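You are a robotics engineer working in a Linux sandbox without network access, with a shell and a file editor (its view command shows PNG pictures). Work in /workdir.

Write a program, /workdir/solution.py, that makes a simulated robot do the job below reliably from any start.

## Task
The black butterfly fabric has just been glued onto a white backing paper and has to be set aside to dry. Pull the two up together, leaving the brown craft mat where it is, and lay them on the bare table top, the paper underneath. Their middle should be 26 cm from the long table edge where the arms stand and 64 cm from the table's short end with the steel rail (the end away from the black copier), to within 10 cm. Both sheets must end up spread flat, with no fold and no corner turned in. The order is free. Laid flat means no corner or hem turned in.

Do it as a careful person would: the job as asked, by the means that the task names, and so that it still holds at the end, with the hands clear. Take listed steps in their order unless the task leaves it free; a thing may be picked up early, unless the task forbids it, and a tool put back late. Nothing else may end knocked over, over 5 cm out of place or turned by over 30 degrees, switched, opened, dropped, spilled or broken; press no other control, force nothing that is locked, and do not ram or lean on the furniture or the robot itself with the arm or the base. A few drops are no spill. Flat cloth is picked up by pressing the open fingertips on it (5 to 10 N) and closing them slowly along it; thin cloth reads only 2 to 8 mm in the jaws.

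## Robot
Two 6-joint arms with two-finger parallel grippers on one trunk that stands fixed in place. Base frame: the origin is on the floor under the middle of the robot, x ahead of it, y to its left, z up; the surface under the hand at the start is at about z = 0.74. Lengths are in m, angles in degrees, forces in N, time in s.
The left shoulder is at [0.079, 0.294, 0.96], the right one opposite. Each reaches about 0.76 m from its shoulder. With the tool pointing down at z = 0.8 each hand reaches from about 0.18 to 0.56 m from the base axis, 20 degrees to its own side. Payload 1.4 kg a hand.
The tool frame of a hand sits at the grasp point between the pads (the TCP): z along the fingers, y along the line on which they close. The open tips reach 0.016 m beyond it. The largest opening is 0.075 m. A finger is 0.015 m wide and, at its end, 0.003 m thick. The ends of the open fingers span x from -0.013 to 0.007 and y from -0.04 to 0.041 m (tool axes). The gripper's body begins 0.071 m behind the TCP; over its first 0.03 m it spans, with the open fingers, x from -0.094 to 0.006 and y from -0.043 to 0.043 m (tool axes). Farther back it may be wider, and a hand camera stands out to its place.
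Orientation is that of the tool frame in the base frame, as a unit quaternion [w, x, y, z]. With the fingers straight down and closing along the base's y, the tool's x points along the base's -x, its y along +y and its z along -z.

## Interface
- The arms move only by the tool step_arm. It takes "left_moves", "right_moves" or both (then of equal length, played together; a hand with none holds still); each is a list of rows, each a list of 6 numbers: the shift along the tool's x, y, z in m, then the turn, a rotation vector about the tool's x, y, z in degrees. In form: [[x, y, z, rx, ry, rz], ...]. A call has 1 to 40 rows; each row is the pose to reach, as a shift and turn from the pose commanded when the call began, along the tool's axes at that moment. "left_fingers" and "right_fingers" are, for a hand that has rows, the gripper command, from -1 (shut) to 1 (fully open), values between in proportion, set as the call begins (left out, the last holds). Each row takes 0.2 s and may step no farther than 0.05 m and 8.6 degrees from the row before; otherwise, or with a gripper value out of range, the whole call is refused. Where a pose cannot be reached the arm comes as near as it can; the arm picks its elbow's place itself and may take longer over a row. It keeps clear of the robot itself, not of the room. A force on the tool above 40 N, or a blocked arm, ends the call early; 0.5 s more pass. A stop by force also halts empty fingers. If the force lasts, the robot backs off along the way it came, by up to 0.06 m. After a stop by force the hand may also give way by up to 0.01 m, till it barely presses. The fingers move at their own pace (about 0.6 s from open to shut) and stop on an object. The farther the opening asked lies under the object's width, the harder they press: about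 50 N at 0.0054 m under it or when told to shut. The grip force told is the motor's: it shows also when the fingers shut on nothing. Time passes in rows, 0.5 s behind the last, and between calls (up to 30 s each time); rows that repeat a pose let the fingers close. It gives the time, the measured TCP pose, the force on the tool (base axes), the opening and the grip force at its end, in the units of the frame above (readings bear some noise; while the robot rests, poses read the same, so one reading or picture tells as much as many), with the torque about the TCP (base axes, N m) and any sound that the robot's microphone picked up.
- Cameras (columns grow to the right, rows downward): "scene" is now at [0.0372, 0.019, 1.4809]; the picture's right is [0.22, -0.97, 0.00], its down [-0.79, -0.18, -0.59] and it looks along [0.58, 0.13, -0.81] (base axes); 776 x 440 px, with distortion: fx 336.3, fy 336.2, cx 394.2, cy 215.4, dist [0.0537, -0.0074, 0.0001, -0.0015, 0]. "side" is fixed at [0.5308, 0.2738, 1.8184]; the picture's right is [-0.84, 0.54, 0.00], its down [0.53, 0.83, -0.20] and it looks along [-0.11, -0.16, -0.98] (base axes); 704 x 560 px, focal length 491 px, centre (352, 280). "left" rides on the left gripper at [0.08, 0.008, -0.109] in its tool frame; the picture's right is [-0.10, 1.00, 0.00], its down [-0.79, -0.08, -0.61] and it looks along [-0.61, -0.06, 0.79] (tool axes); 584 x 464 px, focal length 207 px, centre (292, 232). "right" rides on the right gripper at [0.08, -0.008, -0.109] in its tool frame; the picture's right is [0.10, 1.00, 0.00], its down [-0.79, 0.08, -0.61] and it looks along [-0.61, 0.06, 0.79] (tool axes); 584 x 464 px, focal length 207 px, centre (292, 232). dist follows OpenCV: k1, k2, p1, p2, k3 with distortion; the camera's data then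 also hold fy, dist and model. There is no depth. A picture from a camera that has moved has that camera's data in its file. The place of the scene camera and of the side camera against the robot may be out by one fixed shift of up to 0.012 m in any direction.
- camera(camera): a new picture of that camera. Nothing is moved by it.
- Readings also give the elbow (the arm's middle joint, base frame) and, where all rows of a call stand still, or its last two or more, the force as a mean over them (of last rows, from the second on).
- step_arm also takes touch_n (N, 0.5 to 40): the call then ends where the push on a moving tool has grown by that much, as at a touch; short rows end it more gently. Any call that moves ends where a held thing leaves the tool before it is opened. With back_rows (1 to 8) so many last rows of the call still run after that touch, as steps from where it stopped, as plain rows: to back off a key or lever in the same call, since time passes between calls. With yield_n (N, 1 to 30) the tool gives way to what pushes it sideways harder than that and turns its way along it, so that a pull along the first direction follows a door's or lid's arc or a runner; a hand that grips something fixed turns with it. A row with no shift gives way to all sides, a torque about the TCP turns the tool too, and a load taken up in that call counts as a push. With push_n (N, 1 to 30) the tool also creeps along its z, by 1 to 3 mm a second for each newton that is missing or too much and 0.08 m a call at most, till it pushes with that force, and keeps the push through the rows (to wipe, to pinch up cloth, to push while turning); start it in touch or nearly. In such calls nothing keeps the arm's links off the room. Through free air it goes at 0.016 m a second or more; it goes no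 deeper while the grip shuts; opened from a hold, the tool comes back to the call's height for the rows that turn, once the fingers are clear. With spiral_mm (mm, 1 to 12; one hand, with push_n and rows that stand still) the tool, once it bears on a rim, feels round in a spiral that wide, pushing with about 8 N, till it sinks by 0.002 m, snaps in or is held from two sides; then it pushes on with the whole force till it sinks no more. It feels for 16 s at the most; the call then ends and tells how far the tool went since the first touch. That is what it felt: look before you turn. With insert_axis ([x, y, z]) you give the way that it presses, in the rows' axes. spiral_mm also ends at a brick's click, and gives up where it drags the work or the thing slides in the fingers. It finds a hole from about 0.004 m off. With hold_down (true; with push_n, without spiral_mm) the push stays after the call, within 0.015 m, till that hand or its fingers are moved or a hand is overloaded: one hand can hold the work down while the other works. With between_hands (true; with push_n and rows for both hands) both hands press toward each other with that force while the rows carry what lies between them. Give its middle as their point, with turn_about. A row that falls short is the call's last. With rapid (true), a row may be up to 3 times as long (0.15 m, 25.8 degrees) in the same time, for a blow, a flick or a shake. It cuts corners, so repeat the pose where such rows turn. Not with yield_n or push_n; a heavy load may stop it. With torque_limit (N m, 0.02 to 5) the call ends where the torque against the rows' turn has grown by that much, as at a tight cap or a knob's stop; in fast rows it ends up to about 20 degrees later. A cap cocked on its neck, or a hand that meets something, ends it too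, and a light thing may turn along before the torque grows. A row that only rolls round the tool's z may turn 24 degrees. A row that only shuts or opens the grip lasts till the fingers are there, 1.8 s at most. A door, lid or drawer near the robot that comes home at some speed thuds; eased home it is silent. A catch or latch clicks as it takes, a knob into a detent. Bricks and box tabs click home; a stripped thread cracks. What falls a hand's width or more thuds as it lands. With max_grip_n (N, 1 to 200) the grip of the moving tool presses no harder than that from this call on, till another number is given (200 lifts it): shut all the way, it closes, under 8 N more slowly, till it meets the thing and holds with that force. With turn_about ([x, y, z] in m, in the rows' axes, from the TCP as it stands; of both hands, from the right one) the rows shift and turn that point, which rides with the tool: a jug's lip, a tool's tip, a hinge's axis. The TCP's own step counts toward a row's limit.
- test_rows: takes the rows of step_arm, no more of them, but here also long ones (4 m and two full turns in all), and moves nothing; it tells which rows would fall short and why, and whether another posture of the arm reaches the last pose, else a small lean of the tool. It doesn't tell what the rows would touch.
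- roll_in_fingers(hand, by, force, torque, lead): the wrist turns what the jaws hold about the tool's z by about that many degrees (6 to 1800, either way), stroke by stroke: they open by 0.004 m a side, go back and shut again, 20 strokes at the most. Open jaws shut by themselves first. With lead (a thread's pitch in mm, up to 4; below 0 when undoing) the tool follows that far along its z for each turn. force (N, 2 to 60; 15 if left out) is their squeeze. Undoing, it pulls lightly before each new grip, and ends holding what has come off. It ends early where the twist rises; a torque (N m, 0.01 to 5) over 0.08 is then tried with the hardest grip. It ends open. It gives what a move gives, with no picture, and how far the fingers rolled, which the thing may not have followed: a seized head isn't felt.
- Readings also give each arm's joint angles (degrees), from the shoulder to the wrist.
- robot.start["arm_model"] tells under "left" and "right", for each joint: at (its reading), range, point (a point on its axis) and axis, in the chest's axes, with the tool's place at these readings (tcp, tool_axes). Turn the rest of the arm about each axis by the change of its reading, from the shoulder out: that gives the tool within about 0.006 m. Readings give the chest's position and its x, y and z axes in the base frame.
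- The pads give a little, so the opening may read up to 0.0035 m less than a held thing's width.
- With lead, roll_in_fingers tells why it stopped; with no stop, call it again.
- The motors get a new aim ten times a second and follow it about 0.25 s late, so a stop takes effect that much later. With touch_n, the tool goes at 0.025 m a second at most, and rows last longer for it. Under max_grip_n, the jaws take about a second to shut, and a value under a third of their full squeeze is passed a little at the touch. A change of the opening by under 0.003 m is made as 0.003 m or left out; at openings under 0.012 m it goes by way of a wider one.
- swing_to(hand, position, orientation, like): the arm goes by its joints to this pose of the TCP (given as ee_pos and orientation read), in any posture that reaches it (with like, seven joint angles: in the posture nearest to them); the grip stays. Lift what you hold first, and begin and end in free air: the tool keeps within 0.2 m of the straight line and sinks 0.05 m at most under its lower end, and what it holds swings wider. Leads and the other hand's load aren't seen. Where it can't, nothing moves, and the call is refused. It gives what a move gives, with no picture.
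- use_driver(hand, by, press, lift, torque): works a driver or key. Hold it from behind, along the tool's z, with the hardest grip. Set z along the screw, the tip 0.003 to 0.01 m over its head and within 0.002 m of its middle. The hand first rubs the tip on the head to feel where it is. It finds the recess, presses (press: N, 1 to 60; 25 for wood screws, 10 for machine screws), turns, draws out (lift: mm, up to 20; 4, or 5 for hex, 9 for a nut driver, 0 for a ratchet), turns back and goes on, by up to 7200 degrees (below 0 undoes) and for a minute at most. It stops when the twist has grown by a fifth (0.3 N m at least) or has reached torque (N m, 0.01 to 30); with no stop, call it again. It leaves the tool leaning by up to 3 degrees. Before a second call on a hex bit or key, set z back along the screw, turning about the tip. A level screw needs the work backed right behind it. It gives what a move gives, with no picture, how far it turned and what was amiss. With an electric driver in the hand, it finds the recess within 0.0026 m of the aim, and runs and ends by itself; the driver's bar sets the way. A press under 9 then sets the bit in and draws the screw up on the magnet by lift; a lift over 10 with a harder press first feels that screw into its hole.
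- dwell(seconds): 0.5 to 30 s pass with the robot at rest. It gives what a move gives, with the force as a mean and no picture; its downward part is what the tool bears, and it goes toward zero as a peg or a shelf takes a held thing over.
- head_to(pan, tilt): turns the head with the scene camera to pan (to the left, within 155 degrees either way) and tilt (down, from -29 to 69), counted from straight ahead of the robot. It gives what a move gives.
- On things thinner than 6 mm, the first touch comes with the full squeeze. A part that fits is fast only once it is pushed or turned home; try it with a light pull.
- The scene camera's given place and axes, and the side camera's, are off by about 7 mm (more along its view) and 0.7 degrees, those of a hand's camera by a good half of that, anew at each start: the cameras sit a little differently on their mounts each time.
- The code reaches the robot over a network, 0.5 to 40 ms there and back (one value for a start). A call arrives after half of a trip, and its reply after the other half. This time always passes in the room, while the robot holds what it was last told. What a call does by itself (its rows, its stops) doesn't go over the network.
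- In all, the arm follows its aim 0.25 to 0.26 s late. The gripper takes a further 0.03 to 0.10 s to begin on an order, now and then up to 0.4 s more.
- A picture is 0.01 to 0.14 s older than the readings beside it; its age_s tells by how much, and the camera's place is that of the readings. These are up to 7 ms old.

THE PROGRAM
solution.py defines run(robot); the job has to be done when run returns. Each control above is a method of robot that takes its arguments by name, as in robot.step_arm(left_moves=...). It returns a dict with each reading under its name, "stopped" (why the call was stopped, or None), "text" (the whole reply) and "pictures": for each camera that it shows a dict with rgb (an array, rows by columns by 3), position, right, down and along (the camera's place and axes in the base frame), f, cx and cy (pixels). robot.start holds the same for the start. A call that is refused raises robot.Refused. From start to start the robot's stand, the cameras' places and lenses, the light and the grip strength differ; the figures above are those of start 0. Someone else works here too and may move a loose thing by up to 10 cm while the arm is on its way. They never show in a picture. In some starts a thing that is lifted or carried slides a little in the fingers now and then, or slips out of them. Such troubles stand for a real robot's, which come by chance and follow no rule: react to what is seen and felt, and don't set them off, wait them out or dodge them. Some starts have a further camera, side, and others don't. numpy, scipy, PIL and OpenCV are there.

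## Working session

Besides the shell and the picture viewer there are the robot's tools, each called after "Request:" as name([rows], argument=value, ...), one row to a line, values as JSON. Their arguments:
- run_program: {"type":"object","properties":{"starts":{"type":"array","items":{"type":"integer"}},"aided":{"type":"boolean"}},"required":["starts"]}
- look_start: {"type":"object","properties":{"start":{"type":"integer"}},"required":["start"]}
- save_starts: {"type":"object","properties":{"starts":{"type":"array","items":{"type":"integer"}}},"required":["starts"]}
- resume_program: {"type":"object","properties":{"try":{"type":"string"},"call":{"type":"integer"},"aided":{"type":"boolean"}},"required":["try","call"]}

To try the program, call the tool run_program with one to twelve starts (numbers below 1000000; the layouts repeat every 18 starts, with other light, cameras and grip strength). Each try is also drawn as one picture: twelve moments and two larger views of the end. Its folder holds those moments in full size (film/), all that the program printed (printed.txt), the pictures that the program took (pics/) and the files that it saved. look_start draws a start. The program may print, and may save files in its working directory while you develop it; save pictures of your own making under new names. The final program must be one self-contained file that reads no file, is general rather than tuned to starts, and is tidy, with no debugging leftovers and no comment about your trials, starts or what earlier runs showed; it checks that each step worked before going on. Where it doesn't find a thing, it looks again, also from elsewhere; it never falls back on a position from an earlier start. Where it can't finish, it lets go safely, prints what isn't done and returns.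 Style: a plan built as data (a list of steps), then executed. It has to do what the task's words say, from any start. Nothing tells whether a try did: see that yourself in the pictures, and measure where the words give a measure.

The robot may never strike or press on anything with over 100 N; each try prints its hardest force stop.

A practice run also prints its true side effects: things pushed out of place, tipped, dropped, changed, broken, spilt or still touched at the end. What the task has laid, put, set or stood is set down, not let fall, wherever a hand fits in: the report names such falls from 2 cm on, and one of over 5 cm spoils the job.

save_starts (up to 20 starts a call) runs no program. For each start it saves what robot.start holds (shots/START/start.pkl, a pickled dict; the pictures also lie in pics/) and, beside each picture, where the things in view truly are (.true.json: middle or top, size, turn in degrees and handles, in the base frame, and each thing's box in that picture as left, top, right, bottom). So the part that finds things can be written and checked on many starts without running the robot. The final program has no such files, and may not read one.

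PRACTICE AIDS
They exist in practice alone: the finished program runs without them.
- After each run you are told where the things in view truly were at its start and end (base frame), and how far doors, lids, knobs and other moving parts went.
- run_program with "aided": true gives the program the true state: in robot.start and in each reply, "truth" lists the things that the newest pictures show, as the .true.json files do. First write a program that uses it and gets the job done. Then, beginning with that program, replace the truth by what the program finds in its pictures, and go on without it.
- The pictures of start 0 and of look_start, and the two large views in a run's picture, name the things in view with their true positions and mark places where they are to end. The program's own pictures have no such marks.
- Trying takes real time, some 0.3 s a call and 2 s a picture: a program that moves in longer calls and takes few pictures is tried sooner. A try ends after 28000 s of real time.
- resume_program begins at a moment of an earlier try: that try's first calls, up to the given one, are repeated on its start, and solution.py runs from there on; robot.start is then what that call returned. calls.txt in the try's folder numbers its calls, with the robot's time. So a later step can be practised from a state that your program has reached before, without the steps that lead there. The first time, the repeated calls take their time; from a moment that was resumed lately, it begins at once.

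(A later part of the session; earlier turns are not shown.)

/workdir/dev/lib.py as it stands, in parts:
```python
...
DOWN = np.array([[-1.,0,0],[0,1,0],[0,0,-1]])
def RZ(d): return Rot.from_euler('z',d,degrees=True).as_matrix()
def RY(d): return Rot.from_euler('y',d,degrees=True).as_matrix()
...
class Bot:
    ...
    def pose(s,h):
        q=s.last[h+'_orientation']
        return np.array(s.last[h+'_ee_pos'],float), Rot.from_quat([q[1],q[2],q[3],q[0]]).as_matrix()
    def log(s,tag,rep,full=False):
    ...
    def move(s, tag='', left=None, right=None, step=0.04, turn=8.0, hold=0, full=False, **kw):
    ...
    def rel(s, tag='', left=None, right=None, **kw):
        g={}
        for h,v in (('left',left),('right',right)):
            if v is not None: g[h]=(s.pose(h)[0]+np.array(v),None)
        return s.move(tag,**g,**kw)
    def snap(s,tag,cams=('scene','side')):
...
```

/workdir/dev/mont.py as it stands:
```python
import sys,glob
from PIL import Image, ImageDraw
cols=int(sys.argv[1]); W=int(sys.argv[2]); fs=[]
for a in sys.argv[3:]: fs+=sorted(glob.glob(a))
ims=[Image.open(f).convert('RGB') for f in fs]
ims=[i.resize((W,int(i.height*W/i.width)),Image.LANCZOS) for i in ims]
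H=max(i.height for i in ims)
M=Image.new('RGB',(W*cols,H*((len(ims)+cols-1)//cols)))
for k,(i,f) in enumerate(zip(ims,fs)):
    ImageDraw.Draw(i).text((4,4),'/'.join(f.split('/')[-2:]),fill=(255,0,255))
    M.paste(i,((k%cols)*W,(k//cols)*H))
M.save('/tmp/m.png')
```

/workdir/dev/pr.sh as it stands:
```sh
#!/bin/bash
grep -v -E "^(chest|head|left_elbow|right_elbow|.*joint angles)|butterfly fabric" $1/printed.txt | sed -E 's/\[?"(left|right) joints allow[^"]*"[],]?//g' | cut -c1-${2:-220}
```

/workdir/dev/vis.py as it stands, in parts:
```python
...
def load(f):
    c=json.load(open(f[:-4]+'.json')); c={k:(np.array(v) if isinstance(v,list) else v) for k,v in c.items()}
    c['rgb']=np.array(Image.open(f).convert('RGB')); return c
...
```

Request:
resume_program(try="006_start0", call=23, aided=true)

```text
start 0: the program ran to its end; ended at 35 s after 9 calls; force stops 0; side effects: craft mat is still touched; backing paper is still touched; brocade is still touched; picture: runs/007_start0/film.png
truly, at the start (base frame, m): backing paper middle [0.41, -0.216, 0.74], its own corners [[0.567, -0.042, 0.74], [0.253, -0.042, 0.74], [0.253, -0.39, 0.74], [0.567, -0.39, 0.74]], 100% lying open; craft table gluing end top [0.51, 0.26, 0.74], turned 180.0 degrees; butterfly fabric middle [0.41, -0.213, 0.741], its own corners [[0.567, -0.042, 0.741], [0.253, -0.042, 0.741], [0.253, -0.384, 0.741], [0.567, -0.384, 0.741]], 100% lying open; craft mat middle [0.438, -0.205, 0.74], its own corners [[0.623, 0.048, 0.74], [0.245, 0.042, 0.74], [0.253, -0.458, 0.74], [0.631, -0.452, 0.74]], 100% lying open
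truly, at the end (base frame, m): backing paper middle [0.425, -0.079, 0.74], its own corners [[0.59, 0.087, 0.74], [0.276, 0.101, 0.74], [0.26, -0.246, 0.74], [0.574, -0.26, 0.74]], 100% lying open; craft table gluing end top [0.51, 0.26, 0.74], turned 180.0 degrees; butterfly fabric middle [0.425, -0.077, 0.741], its own corners [[0.59, 0.087, 0.741], [0.276, 0.101, 0.741], [0.261, -0.24, 0.741], [0.574, -0.255, 0.741]], 100% lying open; square acrylic block middle [0.448, -0.586, 0.744], turned -153.0 degrees; plastic spoon middle [0.412, -0.591, 0.746], turned 23.0 degrees; measuring spoon middle [0.535, -0.567, 0.747], turned -39.0 degrees; stirring stick middle [0.571, -0.528, 0.742], turned -154.0 degrees; daisy trim strand middle [0.568, -0.534, 0.755], turned -9.0 degrees; lace daisy middle [0.589, -0.537, 0.75], turned to -0.0 degrees (shut -100.0, open 100.0); lace daisy middle [0.395, -0.634, 0.75], turned to 0.0 degrees (shut -100.0, open 100.0); craft mat middle [0.44, -0.205, 0.74], its own corners [[0.626, 0.046, 0.74], [0.248, 0.043, 0.74], [0.253, -0.457, 0.74], [0.631, -0.454, 0.74]], 100% lying open; lace daisy middle [0.61, -0.539, 0.75], turned to -0.0 degrees (shut -100.0, open 100.0); lace daisy middle [0.526, -0.625, 0.75], turned to -0.0 degrees (shut -100.0, open 100.0); lace daisy middle [0.547, -0.627, 0.75], turned to 0.0 degrees (shut -100.0, open 100.0); lace daisy middle [0.63, -0.542, 0.75], turned to 0.0 degrees (shut -100.0, open 100.0); long acrylic block middle [0.31, -0.649, 0.746], turned -166.0 degrees
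truly, parts that move: lace daisy turns from -100 (shut) to 100 (open) degrees: -0 at the start, -0 to -0 on the way, -0 at the end; lace daisy turns from -100 (shut) to 100 (open) degrees: 0 at the start, 0 to 0 on the way, 0 at the end; lace daisy turns from -100 (shut) to 100 (open) degrees: -0 at the start, -0 to -0 on the way, -0 at the end; lace daisy turns from -100 (shut) to 100 (open) degrees: -0 at the start, -0 to -0 on the way, -0 at the end; lace daisy turns from -100 (shut) to 100 (open) degrees: 0 at the start, 0 to 0 on the way, 0 at the end; lace daisy turns from -100 (shut) to 100 (open) degrees: 0 at the start, 0 to 0 on the way, 0 at the end
.3, 10.6] M=[0.03, -0.2, -0.07] w=0.0748 g=0.1
     right p=[0.4149, -0.4271, 0.755] z=[0.008, -0.008, -1.0] y=[0.0, 1.0, -0.008] F=[-2.0, 1.6, 12.1] M=[0.07, 0.03, 0.01] w=0.0 g=38.1 ["left joints allow a turn about the tool's z of: [60.0, -180.0]"]
## tip1.0 t=28.5 stop=None
     left p=[0.4316, 0.0745, 0.7545] z=[-0.045, 0.034, -0.998] y=[0.999, 0.002, -0.045] F=[-5.2, 2.1, 10.6] M=[0.06, -0.38, 0.03] w=0.0747 g=0.2
     right p=[0.415, -0.4271, 0.755] z=[0.008, -0.008, -1.0] y=[0.0, 1.0, -0.008] F=[-3.1, 1.9, 12.2] M=[0.06, 0.01, -0.03] w=0.0 g=39.0 ["left joints allow a turn about the tool's z of: [60.0, -180.0]"]
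## tip1.0 t=29.6 stop=None
     left p=[0.4329, 0.074, 0.7547] z=[-0.052, 0.038, -0.998] y=[0.999, 0.002, -0.052] F=[-4.2, 1.6, 12.1] M=[0.08, -0.44, -0.02] w=0.0747 g=0.0
     right p=[0.415, -0.4271, 0.755] z=[0.008, -0.008, -1.0] y=[0.0, 1.0, -0.008] F=[-3.6, 1.4, 12.7] M=[-0.03, 0.01, 0.03] w=0.0 g=38.4 ["left joints allow a turn about the tool's z of: [60.0, -180.0]"]
## tip-1.0 t=30.7 stop=None
     left p=[0.433, 0.0738, 0.7545] z=[-0.05, 0.041, -0.998] y=[0.999, 0.005, -0.049] F=[-2.1, -0.7, 11.7] M=[-0.04, -0.46, -0.03] w=0.0746 g=0.1
     right p=[0.415, -0.4271, 0.755] z=[0.008, -0.01, -1.0] y=[0.0, 1.0, -0.01] F=[-3.7, 1.1, 13.4] M=[0.03, 0.04, -0.01] w=0.0 g=39.0 ["left joints allow a turn about the tool's z of: [60.0, -180.0]"]
## tip-1.0 t=31.8 stop=None
     left p=[0.4326, 0.0735, 0.7542] z=[-0.035, 0.035, -0.999] y=[0.999, 0.001, -0.035] F=[1.7, -1.1, 14.0] M=[0.05, 0.34, 0.09] w=0.0748 g=0.1
     right p=[0.415, -0.4271, 0.755] z=[0.008, -0.008, -1.0] y=[0.0, 1.0, -0.008] F=[-3.5, 1.3, 13.4] M=[0.01, -0.03, 0.02] w=0.0 g=38.2 ["left joints allow a turn about the tool's z of: [60.0, -180.0]"]
## tip-1.0 t=32.9 stop=None
     left p=[0.4326, 0.0735, 0.7544] z=[-0.027, 0.03, -0.999] y=[1.0, 0.003, -0.027] F=[2.1, -1.8, 14.0] M=[0.1, 0.56, 0.04] w=0.0749 g=0.1
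     right p=[0.415, -0.4271, 0.755] z=[0.008, -0.008, -1.0] y=[0.0, 1.0, -0.008] F=[-2.8, 1.0, 12.7] M=[0.05, -0.05, -0.03] w=0.0 g=38.5 ["left joints allow a turn about the tool's z of: [60.0, -180.0]"]
## tip0 t=34.7 stop=None
     left p=[0.4328, 0.0736, 0.7542] z=[-0.038, 0.03, -0.999] y=[0.999, -0.002, -0.038] F=[-3.6, 2.7, 12.9] M=[-0.01, -0.09, 0.02] w=0.0749 g=0.0
     right p=[0.4149, -0.4271, 0.755] z=[0.008, -0.01, -1.0] y=[0.0, 1.0, -0.01] F=[-2.8, 0.7, 11.7] M=[0.04, 0.07, 0.0] w=0.0 g=38.6 ["left joints allow a turn about the tool's z of: [60.0, -180.0]"]
```

```bash
cd /workdir; dev/pr.sh runs/007_start0 | grep -v -E "craft mat|  right p" | head -32
```

```text
## start t=24.0 stop=None
     left p=[0.4287, 0.0739, 0.7558] z=[-0.008, 0.011, -1.0] y=[1.0, -0.001, -0.008] F=[-1.9, 2.3, 10.3] M=[-0.08, 0.37, -0.02] w=0.075 g=0.3
## tip1.0 t=25.1 stop=None
     left p=[0.4286, 0.0736, 0.7553] z=[-0.018, 0.016, -1.0] y=[1.0, -0.001, -0.018] F=[-3.6, 2.3, 11.3] M=[-0.05, 0.41, -0.02] w=0.075 g=0.0
## tip1.0 t=26.2 stop=None
     left p=[0.4294, 0.0748, 0.7549] z=[-0.031, 0.023, -0.999] y=[1.0, 0.0, -0.031] F=[-4.2, 2.9, 11.2] M=[-0.02, 0.3, -0.02] w=0.075 g=0.1
## tip1.0 t=27.4 stop=None
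     left p=[0.4308, 0.0744, 0.7545] z=[-0.04, 0.031, -0.999] y=[0.999, -0.001, -0.04] F=[-1.5, -0.3, 10.6] M=[0.03, -0.2, -0.07] w=0.0748 g=0.1
## tip1.0 t=28.5 stop=None
     left p=[0.4316, 0.0745, 0.7545] z=[-0.045, 0.034, -0.998] y=[0.999, 0.002, -0.045] F=[-5.2, 2.1, 10.6] M=[0.06, -0.38, 0.03] w=0.0747 g=0.2
## tip1.0 t=29.6 stop=None
     left p=[0.4329, 0.074, 0.7547] z=[-0.052, 0.038, -0.998] y=[0.999, 0.002, -0.052] F=[-4.2, 1.6, 12.1] M=[0.08, -0.44, -0.02] w=0.0747 g=0.0
## tip-1.0 t=30.7 stop=None
     left p=[0.433, 0.0738, 0.7545] z=[-0.05, 0.041, -0.998] y=[0.999, 0.005, -0.049] F=[-2.1, -0.7, 11.7] M=[-0.04, -0.46, -0.03] w=0.0746 g=0.1
## tip-1.0 t=31.8 stop=None
     left p=[0.4326, 0.0735, 0.7542] z=[-0.035, 0.035, -0.999] y=[0.999, 0.001, -0.035] F=[1.7, -1.1, 14.0] M=[0.05, 0.34, 0.09] w=0.0748 g=0.1
## tip-1.0 t=32.9 stop=None
     left p=[0.4326, 0.0735, 0.7544] z=[-0.027, 0.03, -0.999] y=[1.0, 0.003, -0.027] F=[2.1, -1.8, 14.0] M=[0.1, 0.56, 0.04] w=0.0749 g=0.1
## tip0 t=34.7 stop=None
     left p=[0.4328, 0.0736, 0.7542] z=[-0.038, 0.03, -0.999] y=[0.999, -0.002, -0.038] F=[-3.6, 2.7, 12.9] M=[-0.01, -0.09, 0.02] w=0.0749 g=0.0
```

```bash
cd /workdir/dev; cat > e7.py <<'EOF'
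def run(robot):
    b=Bot(robot)
    b.log('start',robot.start)
    for f in (0.7,0.3,-0.3):
        b.rel(f'close{f}',left=[0,0,0],hold=1,push_n=10,yield_n=5,left_fingers=f)
        b.snap('half',('left',))
    b.rel(f'close',left=[0,0,0],hold=3,left_fingers=-1)
    b.snap('closed',('left','side'))
    if b.last['left_grip_width']<0.0005: return
    R=b.pose('left')[1]
    b.rel('lift',left=[0,0,0.09],step=0.02)
    b.snap('lift',('left','side','right','scene'))
    b.move('lift',left=([0.44,0.12,0.92],R),step=0.025)
    b.snap('lift2',('left','side','right','scene'))
    b.move('carry',left=([0.49,0.36,0.86],R),step=0.03)
    b.snap('carry',('left','side','right','scene'))
    b.move('lower',left=([0.50,0.41,0.765],R),step=0.02)
    b.snap('lower',('left','side'))
    b.rel('open',left=[0,0,0],hold=3,left_fingers=1)
    b.snap('open',('left','side'))
    b.rel('up',left=[0,0,0.1])
    b.snap('end',('left','side'))
EOF
cat lib.py e7.py > ../solution.py; tail -3 ../runs/007_start0/calls.txt
```

```text
30 31.8 s step_arm
31 32.9 s step_arm
32 34.7 s step_arm
```

Request:
resume_program(try="007_start0", call=32, aided=true)

```text
start 0: the program ran to its end; ended at 55 s after 33 calls; force stops 0; side effects: craft mat is still touched; picture: runs/008_start0/film.png
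truly, at the start (base frame, m): backing paper middle [0.41, -0.216, 0.74], its own corners [[0.567, -0.042, 0.74], [0.253, -0.042, 0.74], [0.253, -0.39, 0.74], [0.567, -0.39, 0.74]], 100% lying open; craft table gluing end top [0.51, 0.26, 0.74], turned 180.0 degrees; butterfly fabric middle [0.41, -0.213, 0.741], its own corners [[0.567, -0.042, 0.741], [0.253, -0.042, 0.741], [0.253, -0.384, 0.741], [0.567, -0.384, 0.741]], 100% lying open; craft mat middle [0.438, -0.205, 0.74], its own corners [[0.623, 0.048, 0.74], [0.245, 0.042, 0.74], [0.253, -0.458, 0.74], [0.631, -0.452, 0.74]], 100% lying open
truly, at the end (base frame, m): backing paper middle [0.479, 0.268, 0.747], its own corners [[0.628, 0.428, 0.74], [0.364, 0.459, 0.756], [0.304, 0.119, 0.74], [0.616, 0.082, 0.74]], 96% lying open; craft table gluing end top [0.51, 0.26, 0.74], turned 180.0 degrees; butterfly fabric middle [0.479, 0.271, 0.748], its own corners [[0.628, 0.428, 0.741], [0.365, 0.459, 0.756], [0.305, 0.124, 0.741], [0.617, 0.087, 0.741]], 95% lying open; square acrylic block middle [0.448, -0.586, 0.744], turned -153.0 degrees; plastic spoon middle [0.412, -0.591, 0.746], turned 23.0 degrees; measuring spoon middle [0.535, -0.567, 0.747], turned -39.0 degrees; stirring stick middle [0.571, -0.528, 0.742], turned -154.0 degrees; daisy trim strand middle [0.568, -0.534, 0.755], turned -9.0 degrees; lace daisy middle [0.589, -0.537, 0.75], turned to -0.0 degrees (shut -100.0, open 100.0); craft mat middle [0.44, -0.205, 0.74], its own corners [[0.626, 0.046, 0.74], [0.248, 0.043, 0.74], [0.253, -0.457, 0.74], [0.631, -0.454, 0.74]], 100% lying open; lace daisy middle [0.61, -0.539, 0.75], turned to -0.0 degrees (shut -100.0, open 100.0); lace daisy middle [0.526, -0.625, 0.75], turned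 to -0.0 degrees (shut -100.0, open 100.0); lace daisy middle [0.547, -0.627, 0.75], turned to 0.0 degrees (shut -100.0, open 100.0); lace daisy middle [0.63, -0.542, 0.75], turned to 0.0 degrees (shut -100.0, open 100.0); long acrylic block middle [0.31, -0.649, 0.746], turned -166.0 degrees; lace daisy middle [0.567, -0.625, 0.75], turned to -0.0 degrees (shut -100.0, open 100.0)
truly, parts that move: lace daisy turns from -100 (shut) to 100 (open) degrees: -0 at the start, -0 to -0 on the way, -0 at the end; lace daisy turns from -100 (shut) to 100 (open) degrees: -0 at the start, -0 to -0 on the way, -0 at the end; lace daisy turns from -100 (shut) to 100 (open) degrees: -0 at the start, -0 to -0 on the way, -0 at the end; lace daisy turns from -100 (shut) to 100 (open) degrees: 0 at the start, 0 to 0 on the way, 0 at the end; lace daisy turns from -100 (shut) to 100 (open) degrees: 0 at the start, 0 to 0 on the way, 0 at the end; lace daisy turns from -100 (shut) to 100 (open) degrees: -0 at the start, -0 to -0 on the way, -0 at the end; lace daisy turns from -100 (shut) to 100 (open) degrees: -0 at the start, -0 to -0 on the way, -0 at the end
ft p=[0.5033, 0.4091, 0.7681] z=[-0.021, 0.041, -0.999] y=[1.0, -0.008, -0.021] F=[-4.8, -0.1, 2.2] M=[-0.02, 0.05, 0.06] w=0.0021 g=50.1
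     right p=[0.4149, -0.4272, 0.7551] z=[0.008, -0.01, -1.0] y=[0.0, 1.0, -0.01] F=[-1.6, 0.5, 12.1] M=[0.04, -0.04, -0.01] w=0.0 g=38.4 ["left joints allow a turn about the tool's z of: [10.0, -220.0]"]
    T lower backing paper [0.482, 0.277, 0.754] [[0.62, 0.432, 0.74], [0.384, 0.461, 0.778], [0.304, 0.136, 0.74], [0.615, 0.091, 0.74]] top 0.794 open 0.91
    T lower butterfly fabric [0.482, 0.279, 0.756] [[0.62, 0.432, 0.741], [0.384, 0.46, 0.779], [0.305, 0.142, 0.741], [0.616, 0.097, 0.741]] top 0.795 open 0.9
    T lower craft mat [0.44, -0.205, 0.74] [[0.626, 0.046, 0.74], [0.248, 0.043, 0.74], [0.253, -0.457, 0.74], [0.631, -0.454, 0.74]] top 0.74 open 1.0
## open t=53.7 stop=None
     left p=[0.5042, 0.4101, 0.7676] z=[-0.02, 0.045, -0.999] y=[1.0, -0.009, -0.02] F=[-5.7, -0.1, 1.3] M=[-0.01, 0.03, -0.01] w=0.0749 g=0.0
     right p=[0.4149, -0.4273, 0.7551] z=[0.008, -0.01, -1.0] y=[0.0, 1.0, -0.01] F=[-1.8, 0.5, 12.7] M=[0.04, -0.02, -0.01] w=0.0 g=38.4 ["left joints allow a turn about the tool's z of: [10.0, -220.0]"]
    T open backing paper [0.479, 0.268, 0.747] [[0.628, 0.428, 0.74], [0.364, 0.459, 0.756], [0.304, 0.119, 0.74], [0.616, 0.082, 0.74]] top 0.777 open 0.96
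    T open butterfly fabric [0.479, 0.271, 0.748] [[0.628, 0.428, 0.741], [0.365, 0.459, 0.756], [0.305, 0.124, 0.741], [0.617, 0.087, 0.741]] top 0.778 open 0.95
    T open craft mat [0.44, -0.205, 0.74] [[0.626, 0.046, 0.74], [0.248, 0.043, 0.74], [0.253, -0.457, 0.74], [0.631, -0.454, 0.74]] top 0.74 open 1.0
## up t=55.3 stop=None
     left p=[0.5019, 0.4091, 0.8573] z=[-0.035, 0.044, -0.998] y=[0.999, -0.009, -0.036] F=[-0.3, 0.0, -3.0] M=[-0.01, -0.05, 0.03] w=0.0749 g=0.1
     right p=[0.4148, -0.4273, 0.7551] z=[0.008, -0.01, -1.0] y=[0.0, 1.0, -0.01] F=[-2.0, -0.2, 13.1] M=[0.09, -0.01, 0.03] w=0.0 g=38.4 ["left joints allow a turn about the tool's z of: [10.0, -220.0]"]
    T end backing paper [0.479, 0.268, 0.747] [[0.628, 0.428, 0.74], [0.364, 0.459, 0.756], [0.304, 0.119, 0.74], [0.616, 0.082, 0.74]] top 0.777 open 0.96
    T end butterfly fabric [0.479, 0.271, 0.748] [[0.628, 0.428, 0.741], [0.365, 0.459, 0.756], [0.305, 0.124, 0.741], [0.617, 0.087, 0.741]] top 0.778 open 0.95
    T end craft mat [0.44, -0.205, 0.74] [[0.626, 0.046, 0.74], [0.248, 0.043, 0.74], [0.253, -0.457, 0.74], [0.631, -0.454, 0.74]] top 0.74 open 1.0
```

```bash
cd /workdir; dev/pr.sh runs/008_start0 | grep -v -E "craft mat|  right p" | head -44;  python3 dev/mont.py 4 470 runs/008_start0/x01*.png runs/008_start0/x03*.png runs/008_start0/x04*side.png runs/008_start0/x05*.png runs/008_start0/x06*scene.png runs/008_start0/x06*side.png runs/008_start0/x07*side.png runs/008_start0/x08*left.png runs/008_start0/x09*.png
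```

```text
## start t=34.7 stop=None
     left p=[0.433, 0.0737, 0.7542] z=[-0.038, 0.03, -0.999] y=[0.999, -0.002, -0.038] F=[-2.9, 2.2, 13.0] M=[-0.02, -0.06, 0.0] w=0.0749 g=0.0
## close0.7 t=36.0 stop=None
     left p=[0.4335, 0.0737, 0.7545] z=[-0.034, 0.031, -0.999] y=[0.999, -0.001, -0.034] F=[-2.1, 1.2, 12.9] M=[-0.01, 0.09, -0.02] w=0.0627 g=1.4
    T half backing paper [0.43, -0.076, 0.743] [[0.584, 0.095, 0.74], [0.282, 0.103, 0.74], [0.269, -0.245, 0.74], [0.583, -0.252, 0.74]] top 0.758 open 1.0
## close0.3 t=38.0 stop=None
     left p=[0.4344, 0.0732, 0.7543] z=[-0.035, 0.03, -0.999] y=[0.999, -0.005, -0.035] F=[-4.0, 1.9, 13.4] M=[-0.05, 0.02, -0.01] w=0.0471 g=2.9
    T half backing paper [0.433, -0.069, 0.746] [[0.575, 0.103, 0.74], [0.294, 0.111, 0.74], [0.272, -0.235, 0.74], [0.586, -0.243, 0.74]] top 0.772 open 0.97
## close-0.3 t=39.4 stop=stopped in row 1 (left hand): the held thing left the tool; the commanded pose is now the measured one
     left p=[0.434, 0.0749, 0.7579] z=[-0.035, 0.044, -0.998] y=[0.999, -0.008, -0.036] F=[0.8, -0.7, 1.0] M=[0.09, 0.06, 0.01] w=0.0245 g=0.1
    T half backing paper [0.424, -0.062, 0.747] [[0.567, 0.105, 0.74], [0.299, 0.124, 0.745], [0.257, -0.22, 0.74], [0.57, -0.241, 0.74]] top 0.777 open 0.96
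## close t=41.9 stop=None
     left p=[0.4348, 0.0742, 0.7591] z=[-0.028, 0.043, -0.999] y=[1.0, -0.008, -0.028] F=[1.4, -1.3, 1.6] M=[0.01, 0.0, -0.04] w=0.0022 g=50.1
    T closed backing paper [0.43, -0.058, 0.751] [[0.548, 0.111, 0.764], [0.315, 0.085, 0.796], [0.275, -0.225, 0.74], [0.589, -0.222, 0.74]] top 0.796 open 0.9
## lift t=43.8 stop=None
     left p=[0.4321, 0.0764, 0.835] z=[-0.052, 0.047, -0.998] y=[0.999, -0.006, -0.052] F=[0.1, -0.4, -2.7] M=[0.01, -0.11, 0.01] w=0.0021 g=50.5
    T lift backing paper [0.417, -0.041, 0.798] [[0.546, 0.099, 0.774], [0.317, 0.134, 0.835], [0.245, -0.16, 0.74], [0.556, -0.203, 0.74]] top 0.857 open 0.8
## lift t=46.0 stop=None
     left p=[0.4395, 0.1178, 0.9207] z=[-0.027, 0.03, -0.999] y=[1.0, -0.005, -0.027] F=[9.3, -6.0, 2.2] M=[-0.03, 0.12, -0.05] w=0.0021 g=50.0
    T lift2 backing paper [0.428, 0.028, 0.87] [[0.552, 0.14, 0.859], [0.325, 0.179, 0.921], [0.268, -0.005, 0.745], [0.579, -0.043, 0.746]] top 0.944 open 0.45
## carry t=49.1 stop=None
     left p=[0.4903, 0.3597, 0.8682] z=[-0.017, 0.031, -0.999] y=[1.0, -0.008, -0.017] F=[0.7, -1.3, -0.1] M=[-0.03, 0.06, 0.02] w=0.0021 g=50.3
    T carry backing paper [0.474, 0.251, 0.826] [[0.6, 0.379, 0.808], [0.374, 0.419, 0.869], [0.305, 0.157, 0.74], [0.616, 0.112, 0.74]] top 0.893 open 0.7
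## lower t=51.6 stop=None
     left p=[0.5033, 0.4091, 0.7681] z=[-0.021, 0.041, -0.999] y=[1.0, -0.008, -0.021] F=[-4.8, -0.1, 2.2] M=[-0.02, 0.05, 0.06] w=0.0021 g=50.1
    T lower backing paper [0.482, 0.277, 0.754] [[0.62, 0.432, 0.74], [0.384, 0.461, 0.778], [0.304, 0.136, 0.74], [0.615, 0.091, 0.74]] top 0.794 open 0.91
## open t=53.7 stop=None
     left p=[0.5042, 0.4101, 0.7676] z=[-0.02, 0.045, -0.999] y=[1.0, -0.009, -0.02] F=[-5.7, -0.1, 1.3] M=[-0.01, 0.03, -0.01] w=0.0749 g=0.0
    T open backing paper [0.479, 0.268, 0.747] [[0.628, 0.428, 0.74], [0.364, 0.459, 0.756], [0.304, 0.119, 0.74], [0.616, 0.082, 0.74]] top 0.777 open 0.96
## up t=55.3 stop=None
     left p=[0.5019, 0.4091, 0.8573] z=[-0.035, 0.044, -0.998] y=[0.999, -0.009, -0.036] F=[-0.3, 0.0, -3.0] M=[-0.01, -0.05, 0.03] w=0.0749 g=0.1
    T end backing paper [0.479, 0.268, 0.747] [[0.628, 0.428, 0.74], [0.364, 0.459, 0.756], [0.304, 0.119, 0.74], [0.616, 0.082, 0.74]] top 0.777 open 0.96
```

View /tmp/m.png

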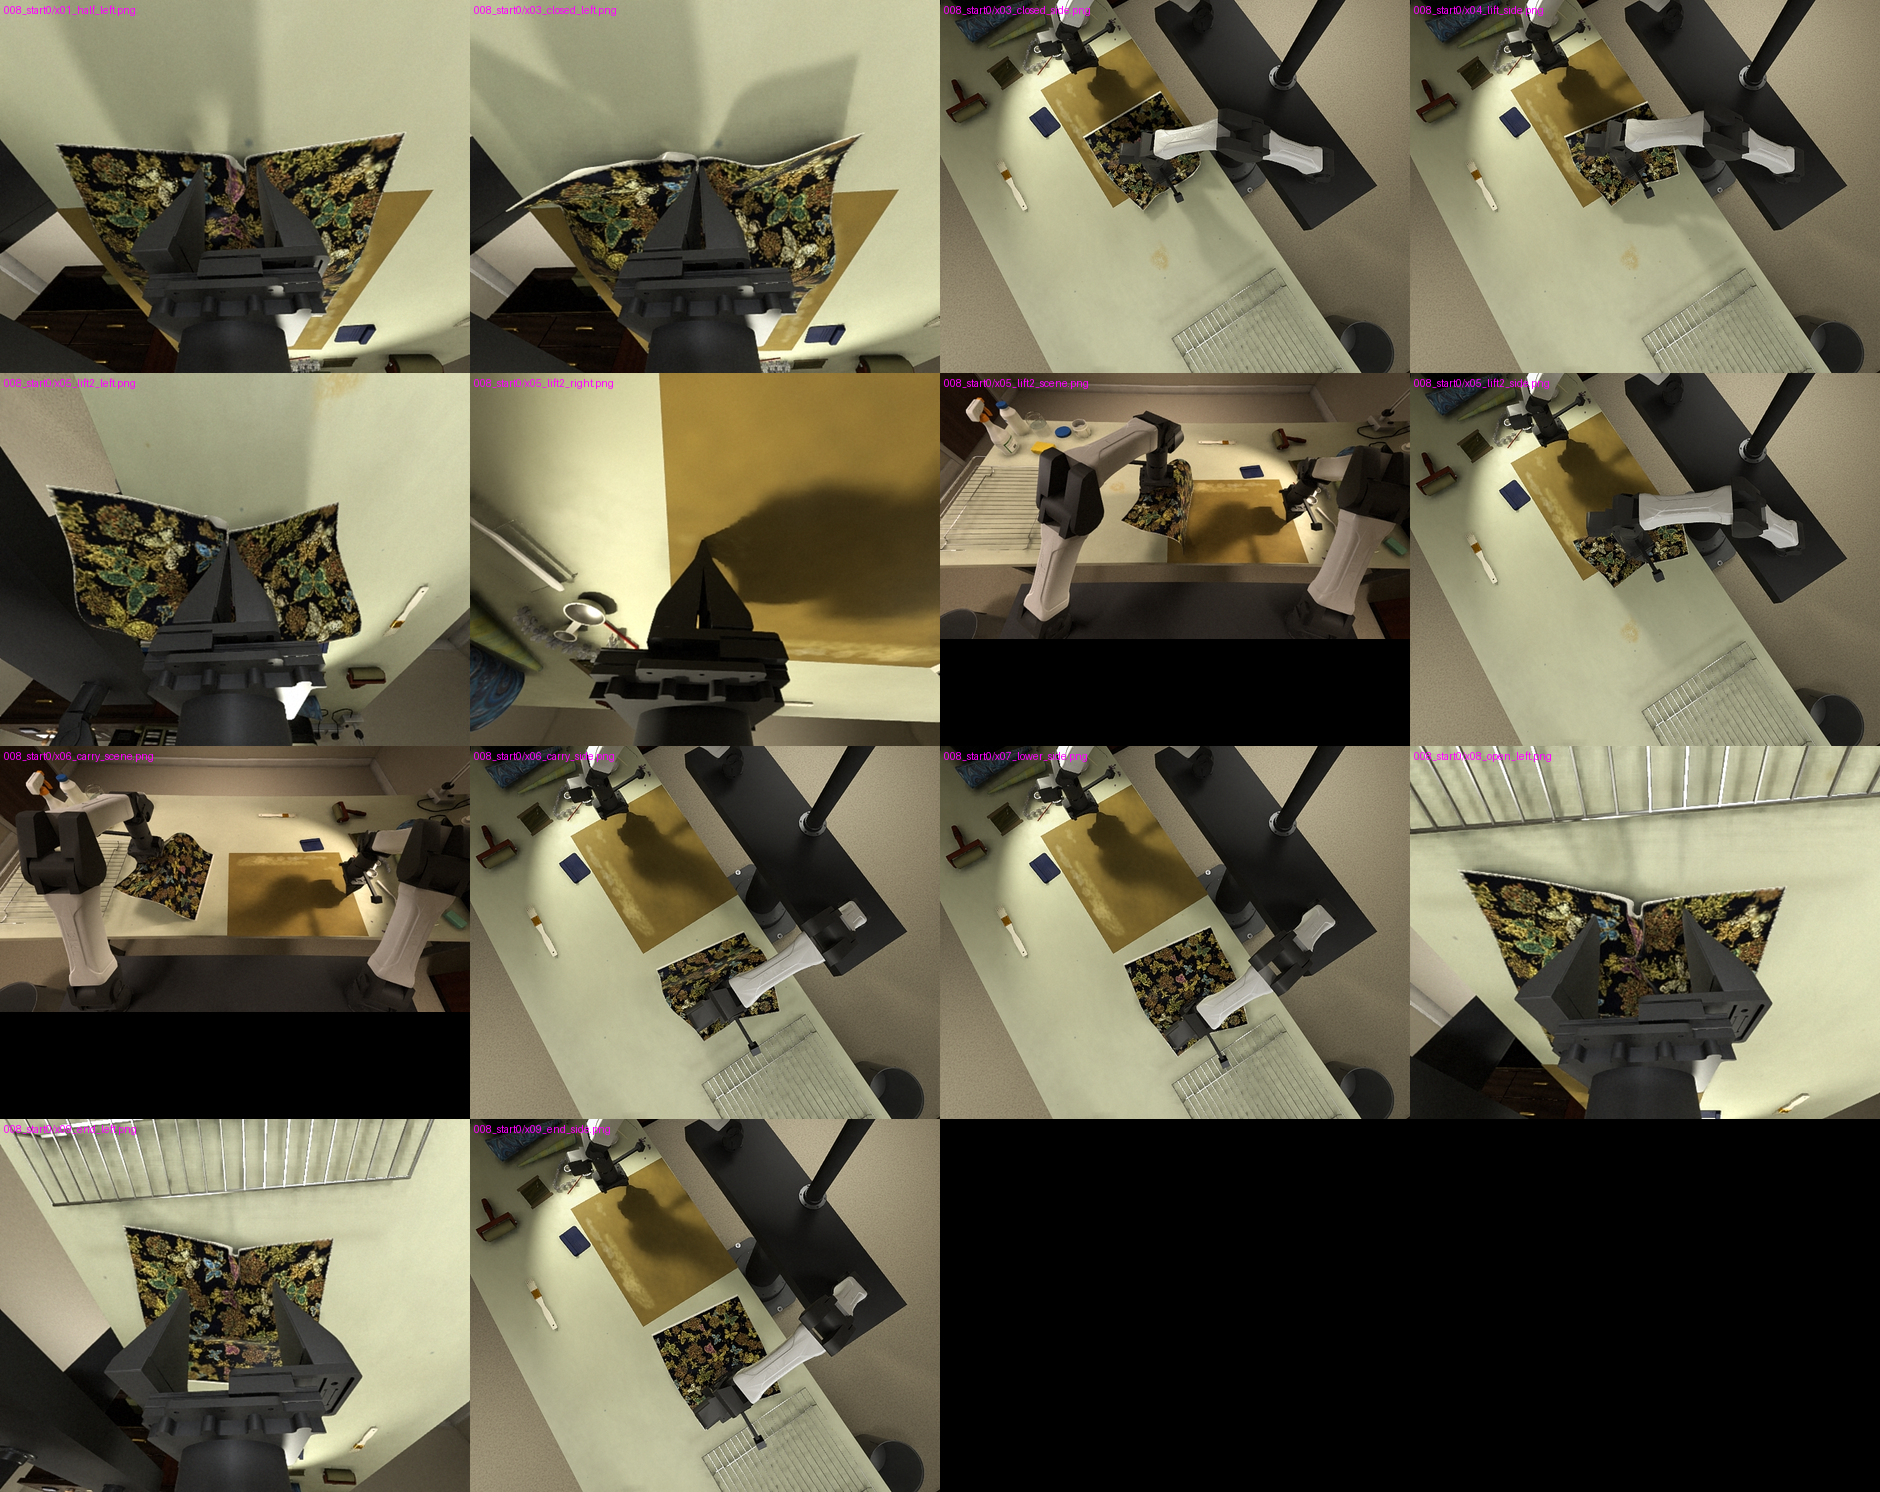

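```bash
cd /workdir; python3 - <<'EOF'
from PIL import Image
a=Image.open('runs/008_start0/x09_end_left.png').crop((120,100,460,360)).resize((1020,780),Image.LANCZOS)
b=Image.open('shots/12/pics/000_side.png').crop((0,0,600,340)).resize((1200,680),Image.LANCZOS)
M=Image.new('RGB',(2220,780)); M.paste(a,(0,0)); M.paste(b,(1020,0)); M.save('/tmp/m.png')
EOF
cat shots/12/pics/000_side.json; echo; for s in 1 2 3 4 5 6 7 8 9 10 11 13 14 15 16 17; do python3 -c "
import json;c=json.load(open('shots/$s/pics/000_side.json'));print($s,c['position'],c['along'])"; done; ls -la --time-style=full-iso runs/008_start0/ | awk '{print $7,$9}' | sort | sed -n '2p;$p'
```

```text
{"position": [1.1045, -0.1513, 1.4743], "right": [0.3997, 0.9166, 0.0], "down": [0.5657, -0.2467, -0.7868], "along": [-0.7213, 0.3145, -0.6171], "f": 641.4, "cx": 352.0, "cy": 280.0, "age_s": 0.073}
1 [0.7767, 0.2687, 1.7623] [-0.2969, -0.162, -0.9411]
2 [0.6854, 0.1222, 1.8132] [-0.2, -0.0388, -0.979]
3 [0.5743, 0.4135, 1.7762] [-0.1229, -0.2984, -0.9465]
4 [0.3909, 0.4244, 2.1343] [0.0874, -0.3084, -0.9472]
5 [0.3889, 0.2772, 1.821] [0.1141, -0.2343, -0.9654]
6 [0.3995, 0.4149, 1.789] [0.0517, -0.3434, -0.9377]
7 [0.727, 0.0683, 1.8019] [-0.2346, -0.05, -0.9708]
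8 [0.5898, 0.3934, 1.7882] [-0.1818, -0.2039, -0.962]
9 [0.3872, 0.2656, 1.826] [0.057, -0.2198, -0.9739]
10 [0.4946, 0.2369, 1.822] [-0.079, -0.1195, -0.9897]
11 [0.423, 0.4735, 1.7657] [0.0317, -0.3937, -0.9187]
13 [0.5181, 0.117, 1.8355] [-0.1332, -0.0453, -0.9901]
14 [0.5161, 0.3881, 1.7968] [-0.1132, -0.2382, -0.9646]
15 [0.6045, 0.2234, 1.8137] [-0.1509, -0.1485, -0.9773]
16 [0.9484, 0.2621, 2.0789] [-0.3328, -0.1466, -0.9315]
17 [0.4701, 0.3703, 1.8032] [-0.0477, -0.2542, -0.966]
00:00:00.000000000 calls.txt
08:20:04.732720531 .
```

View /tmp/m.png

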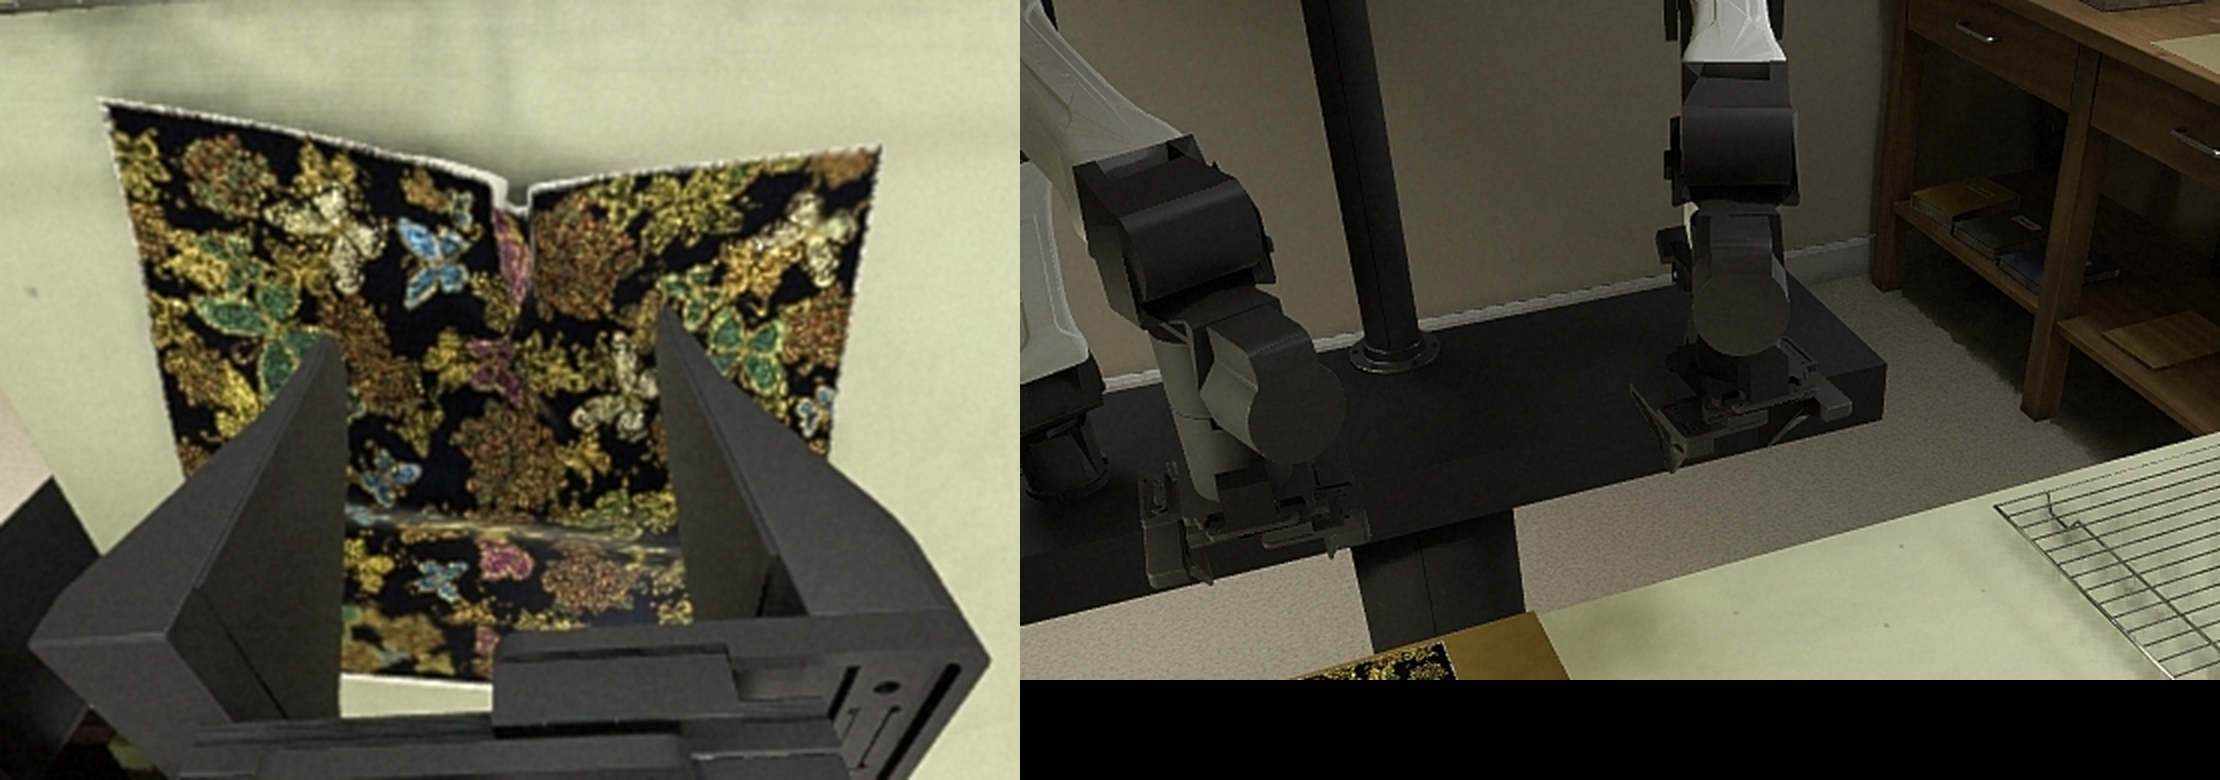

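```bash
cd /workdir/dev; python3 - <<'EOF'
from vis import *
def ray(c,u,v): 
    d=c['along']+c['right']*(u-c['cx'])/c['f']+c['down']*(v-c['cy'])/c['f']; return c['position'],d/np.linalg.norm(d)
def tri(rs):
    A=sum(np.eye(3)-np.outer(d,d) for p,d in rs); b=sum((np.eye(3)-np.outer(d,d))@p for p,d in rs); X=np.linalg.solve(A,b)
    return X.round(3),[round(np.linalg.norm(np.cross(X-p,d)),3) for p,d in rs]
c12=load('/workdir/shots/12/pics/000_side.png'); c0=load('/workdir/shots/0/pics/000_side.png'); s0=load('/workdir/runs/002_start0/x00_clear_scene.png')
Image.fromarray(c0['rgb']).crop((480,230,680,380)).resize((1000,750),Image.LANCZOS).point(lambda v:min(255,v*3)).save('/tmp/m.png')
for uv in ((554,344),(556,343)):
  print(tri([ray(c12,432.5,181),ray(c0,*uv)]),tri([ray(c12,432,209),ray(c0,*uv)]))
for z in (0.82,0.85,0.88,0.9):
    for c,uv in ((c12,(432.5,181)),(c12,(432,209)),(c0,(554,344))):
        p,d=ray(c,*uv); print((p+d*(z-p[2])/d[2]).round(3),end=' ')
    print()
EOF
cat > e8.py <<'EOF'
def frame(yaw,pitch,flip,roll=0):
    z=RZ(yaw)@RY(pitch)@np.array([1.,0,0]); y=RZ(yaw)@RY(pitch)@np.array([0,0,1.])*flip
    return np.column_stack([np.cross(y,z),y,z])@RZ(roll)
def run(robot):
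    b=Bot(robot)
    b.move('a',left=([0.33,0.1,0.85],RZ(-45)@DOWN),right=([0.3,-0.4,0.9],DOWN))
    p,R=b.pose('left')
    first=True
    for flip in (1,-1):
      for yaw in (-100,-90,-75,-60,-45):
        for pitch in (20,35,50):
          out=[]
          for x in (0.235,0.215):
           for y in (-0.06,):
            G=frame(yaw,pitch,flip)
            rows=[np.r_[R.T@(np.array(q)-p),Rot.from_matrix(R.T@G).as_rotvec(degrees=True)].tolist() for q in ([0.33,y,0.80],[x,y,0.74])]
            try: t=robot.test_rows(left_moves=rows)['text']
            except robot.Refused as e: t=str(e)
            print(flip,'camx',G[0,0].round(2),yaw,pitch,x,y,t.replace('\n',' | '))
EOF
cat lib.py e8.py > ../solution.py
```

```text
(array([0.165, 0.43 , 0.86 ]), [np.float64(0.002), np.float64(0.002)]) (array([0.136, 0.447, 0.777]), [np.float64(0.003), np.float64(0.003)])
(array([0.16 , 0.431, 0.857]), [np.float64(0.001), np.float64(0.001)]) (array([0.131, 0.449, 0.773]), [np.float64(0.004), np.float64(0.004)])
[0.103 0.466 0.82 ] [0.198 0.412 0.82 ] [0.151 0.437 0.82 ] 
[0.149 0.438 0.85 ] [0.24  0.386 0.85 ] [0.162 0.432 0.85 ] 
[0.195 0.409 0.88 ] [0.281 0.36  0.88 ] [0.174 0.428 0.88 ] 
[0.226 0.391 0.9  ] [0.309 0.343 0.9  ] [0.181 0.424 0.9  ] 
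```

Request:
run_program(starts=[0], aided=true)

```text
start 0: the program ran to its end; ended at 3 s after 61 calls; force stops 0; side effects: none; picture: runs/009_start0/film.png
truly, at the start (base frame, m): backing paper middle [0.41, -0.216, 0.74], its own corners [[0.567, -0.042, 0.74], [0.253, -0.042, 0.74], [0.253, -0.39, 0.74], [0.567, -0.39, 0.74]], 100% lying open; craft table gluing end top [0.51, 0.26, 0.74], turned 180.0 degrees; butterfly fabric middle [0.41, -0.213, 0.741], its own corners [[0.567, -0.042, 0.741], [0.253, -0.042, 0.741], [0.253, -0.384, 0.741], [0.567, -0.384, 0.741]], 100% lying open; craft mat middle [0.438, -0.205, 0.74], its own corners [[0.623, 0.048, 0.74], [0.245, 0.042, 0.74], [0.253, -0.458, 0.74], [0.631, -0.452, 0.74]], 100% lying open
truly, at the end (base frame, m): backing paper middle [0.41, -0.216, 0.74], its own corners [[0.567, -0.042, 0.74], [0.253, -0.042, 0.74], [0.253, -0.39, 0.74], [0.567, -0.39, 0.74]], 100% lying open; craft table gluing end top [0.51, 0.26, 0.74], turned 180.0 degrees; butterfly fabric middle [0.41, -0.213, 0.741], its own corners [[0.567, -0.042, 0.741], [0.253, -0.042, 0.741], [0.253, -0.384, 0.741], [0.567, -0.384, 0.741]], 100% lying open; plastic spoon middle [0.412, -0.591, 0.746], turned 23.0 degrees; square acrylic block middle [0.448, -0.586, 0.744], turned -153.0 degrees; craft mat middle [0.438, -0.205, 0.74], its own corners [[0.623, 0.048, 0.74], [0.245, 0.042, 0.74], [0.253, -0.458, 0.74], [0.631, -0.452, 0.74]], 100% lying open; long acrylic block middle [0.31, -0.649, 0.746], turned -166.0 degrees; lace daisy middle [0.395, -0.634, 0.75], turned to 0.0 degrees (shut -100.0, open 100.0); lace daisy middle [0.382, -0.65, 0.75], turned to 0.0 degrees (shut -100.0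, open 100.0); lace daisy middle [0.372, -0.668, 0.75], turned to 0.0 degrees (shut -100.0, open 100.0); measuring spoon middle [0.535, -0.567, 0.747], turned -39.0 degrees; lace daisy middle [0.366, -0.688, 0.75], turned to -0.0 degrees (shut -100.0, open 100.0); daisy trim strand middle [0.568, -0.534, 0.755], turned -9.0 degrees; stirring stick middle [0.571, -0.528, 0.742], turned -154.0 degrees; lace daisy middle [0.363, -0.708, 0.75], turned to -0.0 degrees (shut -100.0, open 100.0); lace daisy middle [0.526, -0.625, 0.75], turned to -0.0 degrees (shut -100.0, open 100.0)
truly, parts that move: lace daisy turns from -100 (shut) to 100 (open) degrees: 0 at the start, 0 to 0 on the way, 0 at the end; lace daisy turns from -100 (shut) to 100 (open) degrees: 0 at the start, 0 to 0 on the way, 0 at the end; lace daisy turns from -100 (shut) to 100 (open) degrees: -0 at the start, -0 to -0 on the way, -0 at the end; lace daisy turns from -100 (shut) to 100 (open) degrees: -0 at the start, -0 to -0 on the way, -0 at the end; lace daisy turns from -100 (shut) to 100 (open) degrees: 0 at the start, 0 to 0 on the way, 0 at the end; lace daisy turns from -100 (shut) to 100 (open) degrees: 0 at the start, 0 to 0 on the way, 0 at the end; lace daisy turns from -100 (shut) to 100 (open) degrees: -0 at the start, -0 to -0 on the way, -0 at the end; lace daisy turns from -100 (shut) to 100 (open) degrees: -0 at the start, -0 to -0 on the way, -0 at the end
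d fall short: row 2 (row 2: the arm would meet the robot's body; short by 0.079 m and 0.0 degrees; no clear posture reaches the last pose from here)
-1 camx -0.87 -60 20 0.235 -0.06 left hand would fall short: row 2 (row 2: the arm would meet the robot's body; short by 0.092 m and 0.0 degrees; no clear posture reaches the last pose from here)
-1 camx -0.87 -60 20 0.215 -0.06 left hand would fall short: row 2 (row 2: the arm would meet the robot's body; short by 0.111 m and 0.0 degrees; no clear posture reaches the last pose from here)
-1 camx -0.87 -60 35 0.235 -0.06 left hand would fall short: row 2 (row 2: the arm would meet the robot's body; short by 0.088 m and 0.0 degrees; no clear posture reaches the last pose from here)
-1 camx -0.87 -60 35 0.215 -0.06 left hand would fall short: row 2 (row 2: the arm would meet the robot's body; short by 0.105 m and 0.0 degrees; no clear posture reaches the last pose from here)
-1 camx -0.87 -60 50 0.235 -0.06 left hand would fall short: row 2 (row 2: the arm would meet the robot's body; short by 0.075 m and 0.0 degrees; no clear posture reaches the last pose from here)
-1 camx -0.87 -60 50 0.215 -0.06 left hand would fall short: row 2 (row 2: the arm would meet the robot's body; short by 0.092 m and 0.0 degrees; no clear posture reaches the last pose from here)
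-1 camx -0.71 -45 20 0.235 -0.06 left hand would fall short: row 2 (row 2: the arm would meet the robot's body; short by 0.113 m and 0.0 degrees; no clear posture reaches the last pose from here)
-1 camx -0.71 -45 20 0.215 -0.06 left hand would fall short: row 2 (row 2: the arm would meet the robot's body; short by 0.13 m and 0.0 degrees; no clear posture reaches the last pose from here)
-1 camx -0.71 -45 35 0.235 -0.06 left hand would fall short: row 2 (row 2: the arm would meet the robot's body; short by 0.097 m and 0.0 degrees; no clear posture reaches the last pose from here)
-1 camx -0.71 -45 35 0.215 -0.06 left hand would fall short: row 2 (row 2: the arm would meet the robot's body; short by 0.115 m and 0.0 degrees; no clear posture reaches the last pose from here)
-1 camx -0.71 -45 50 0.235 -0.06 left hand would fall short: row 2 (row 2: the arm would meet the robot's body; short by 0.078 m and 0.0 degrees; no clear posture reaches the last pose from here)
-1 camx -0.71 -45 50 0.215 -0.06 left hand would fall short: row 2 (row 2: the arm would meet the robot's body; short by 0.094 m and 0.0 degrees; no clear posture reaches the last pose from here)
```

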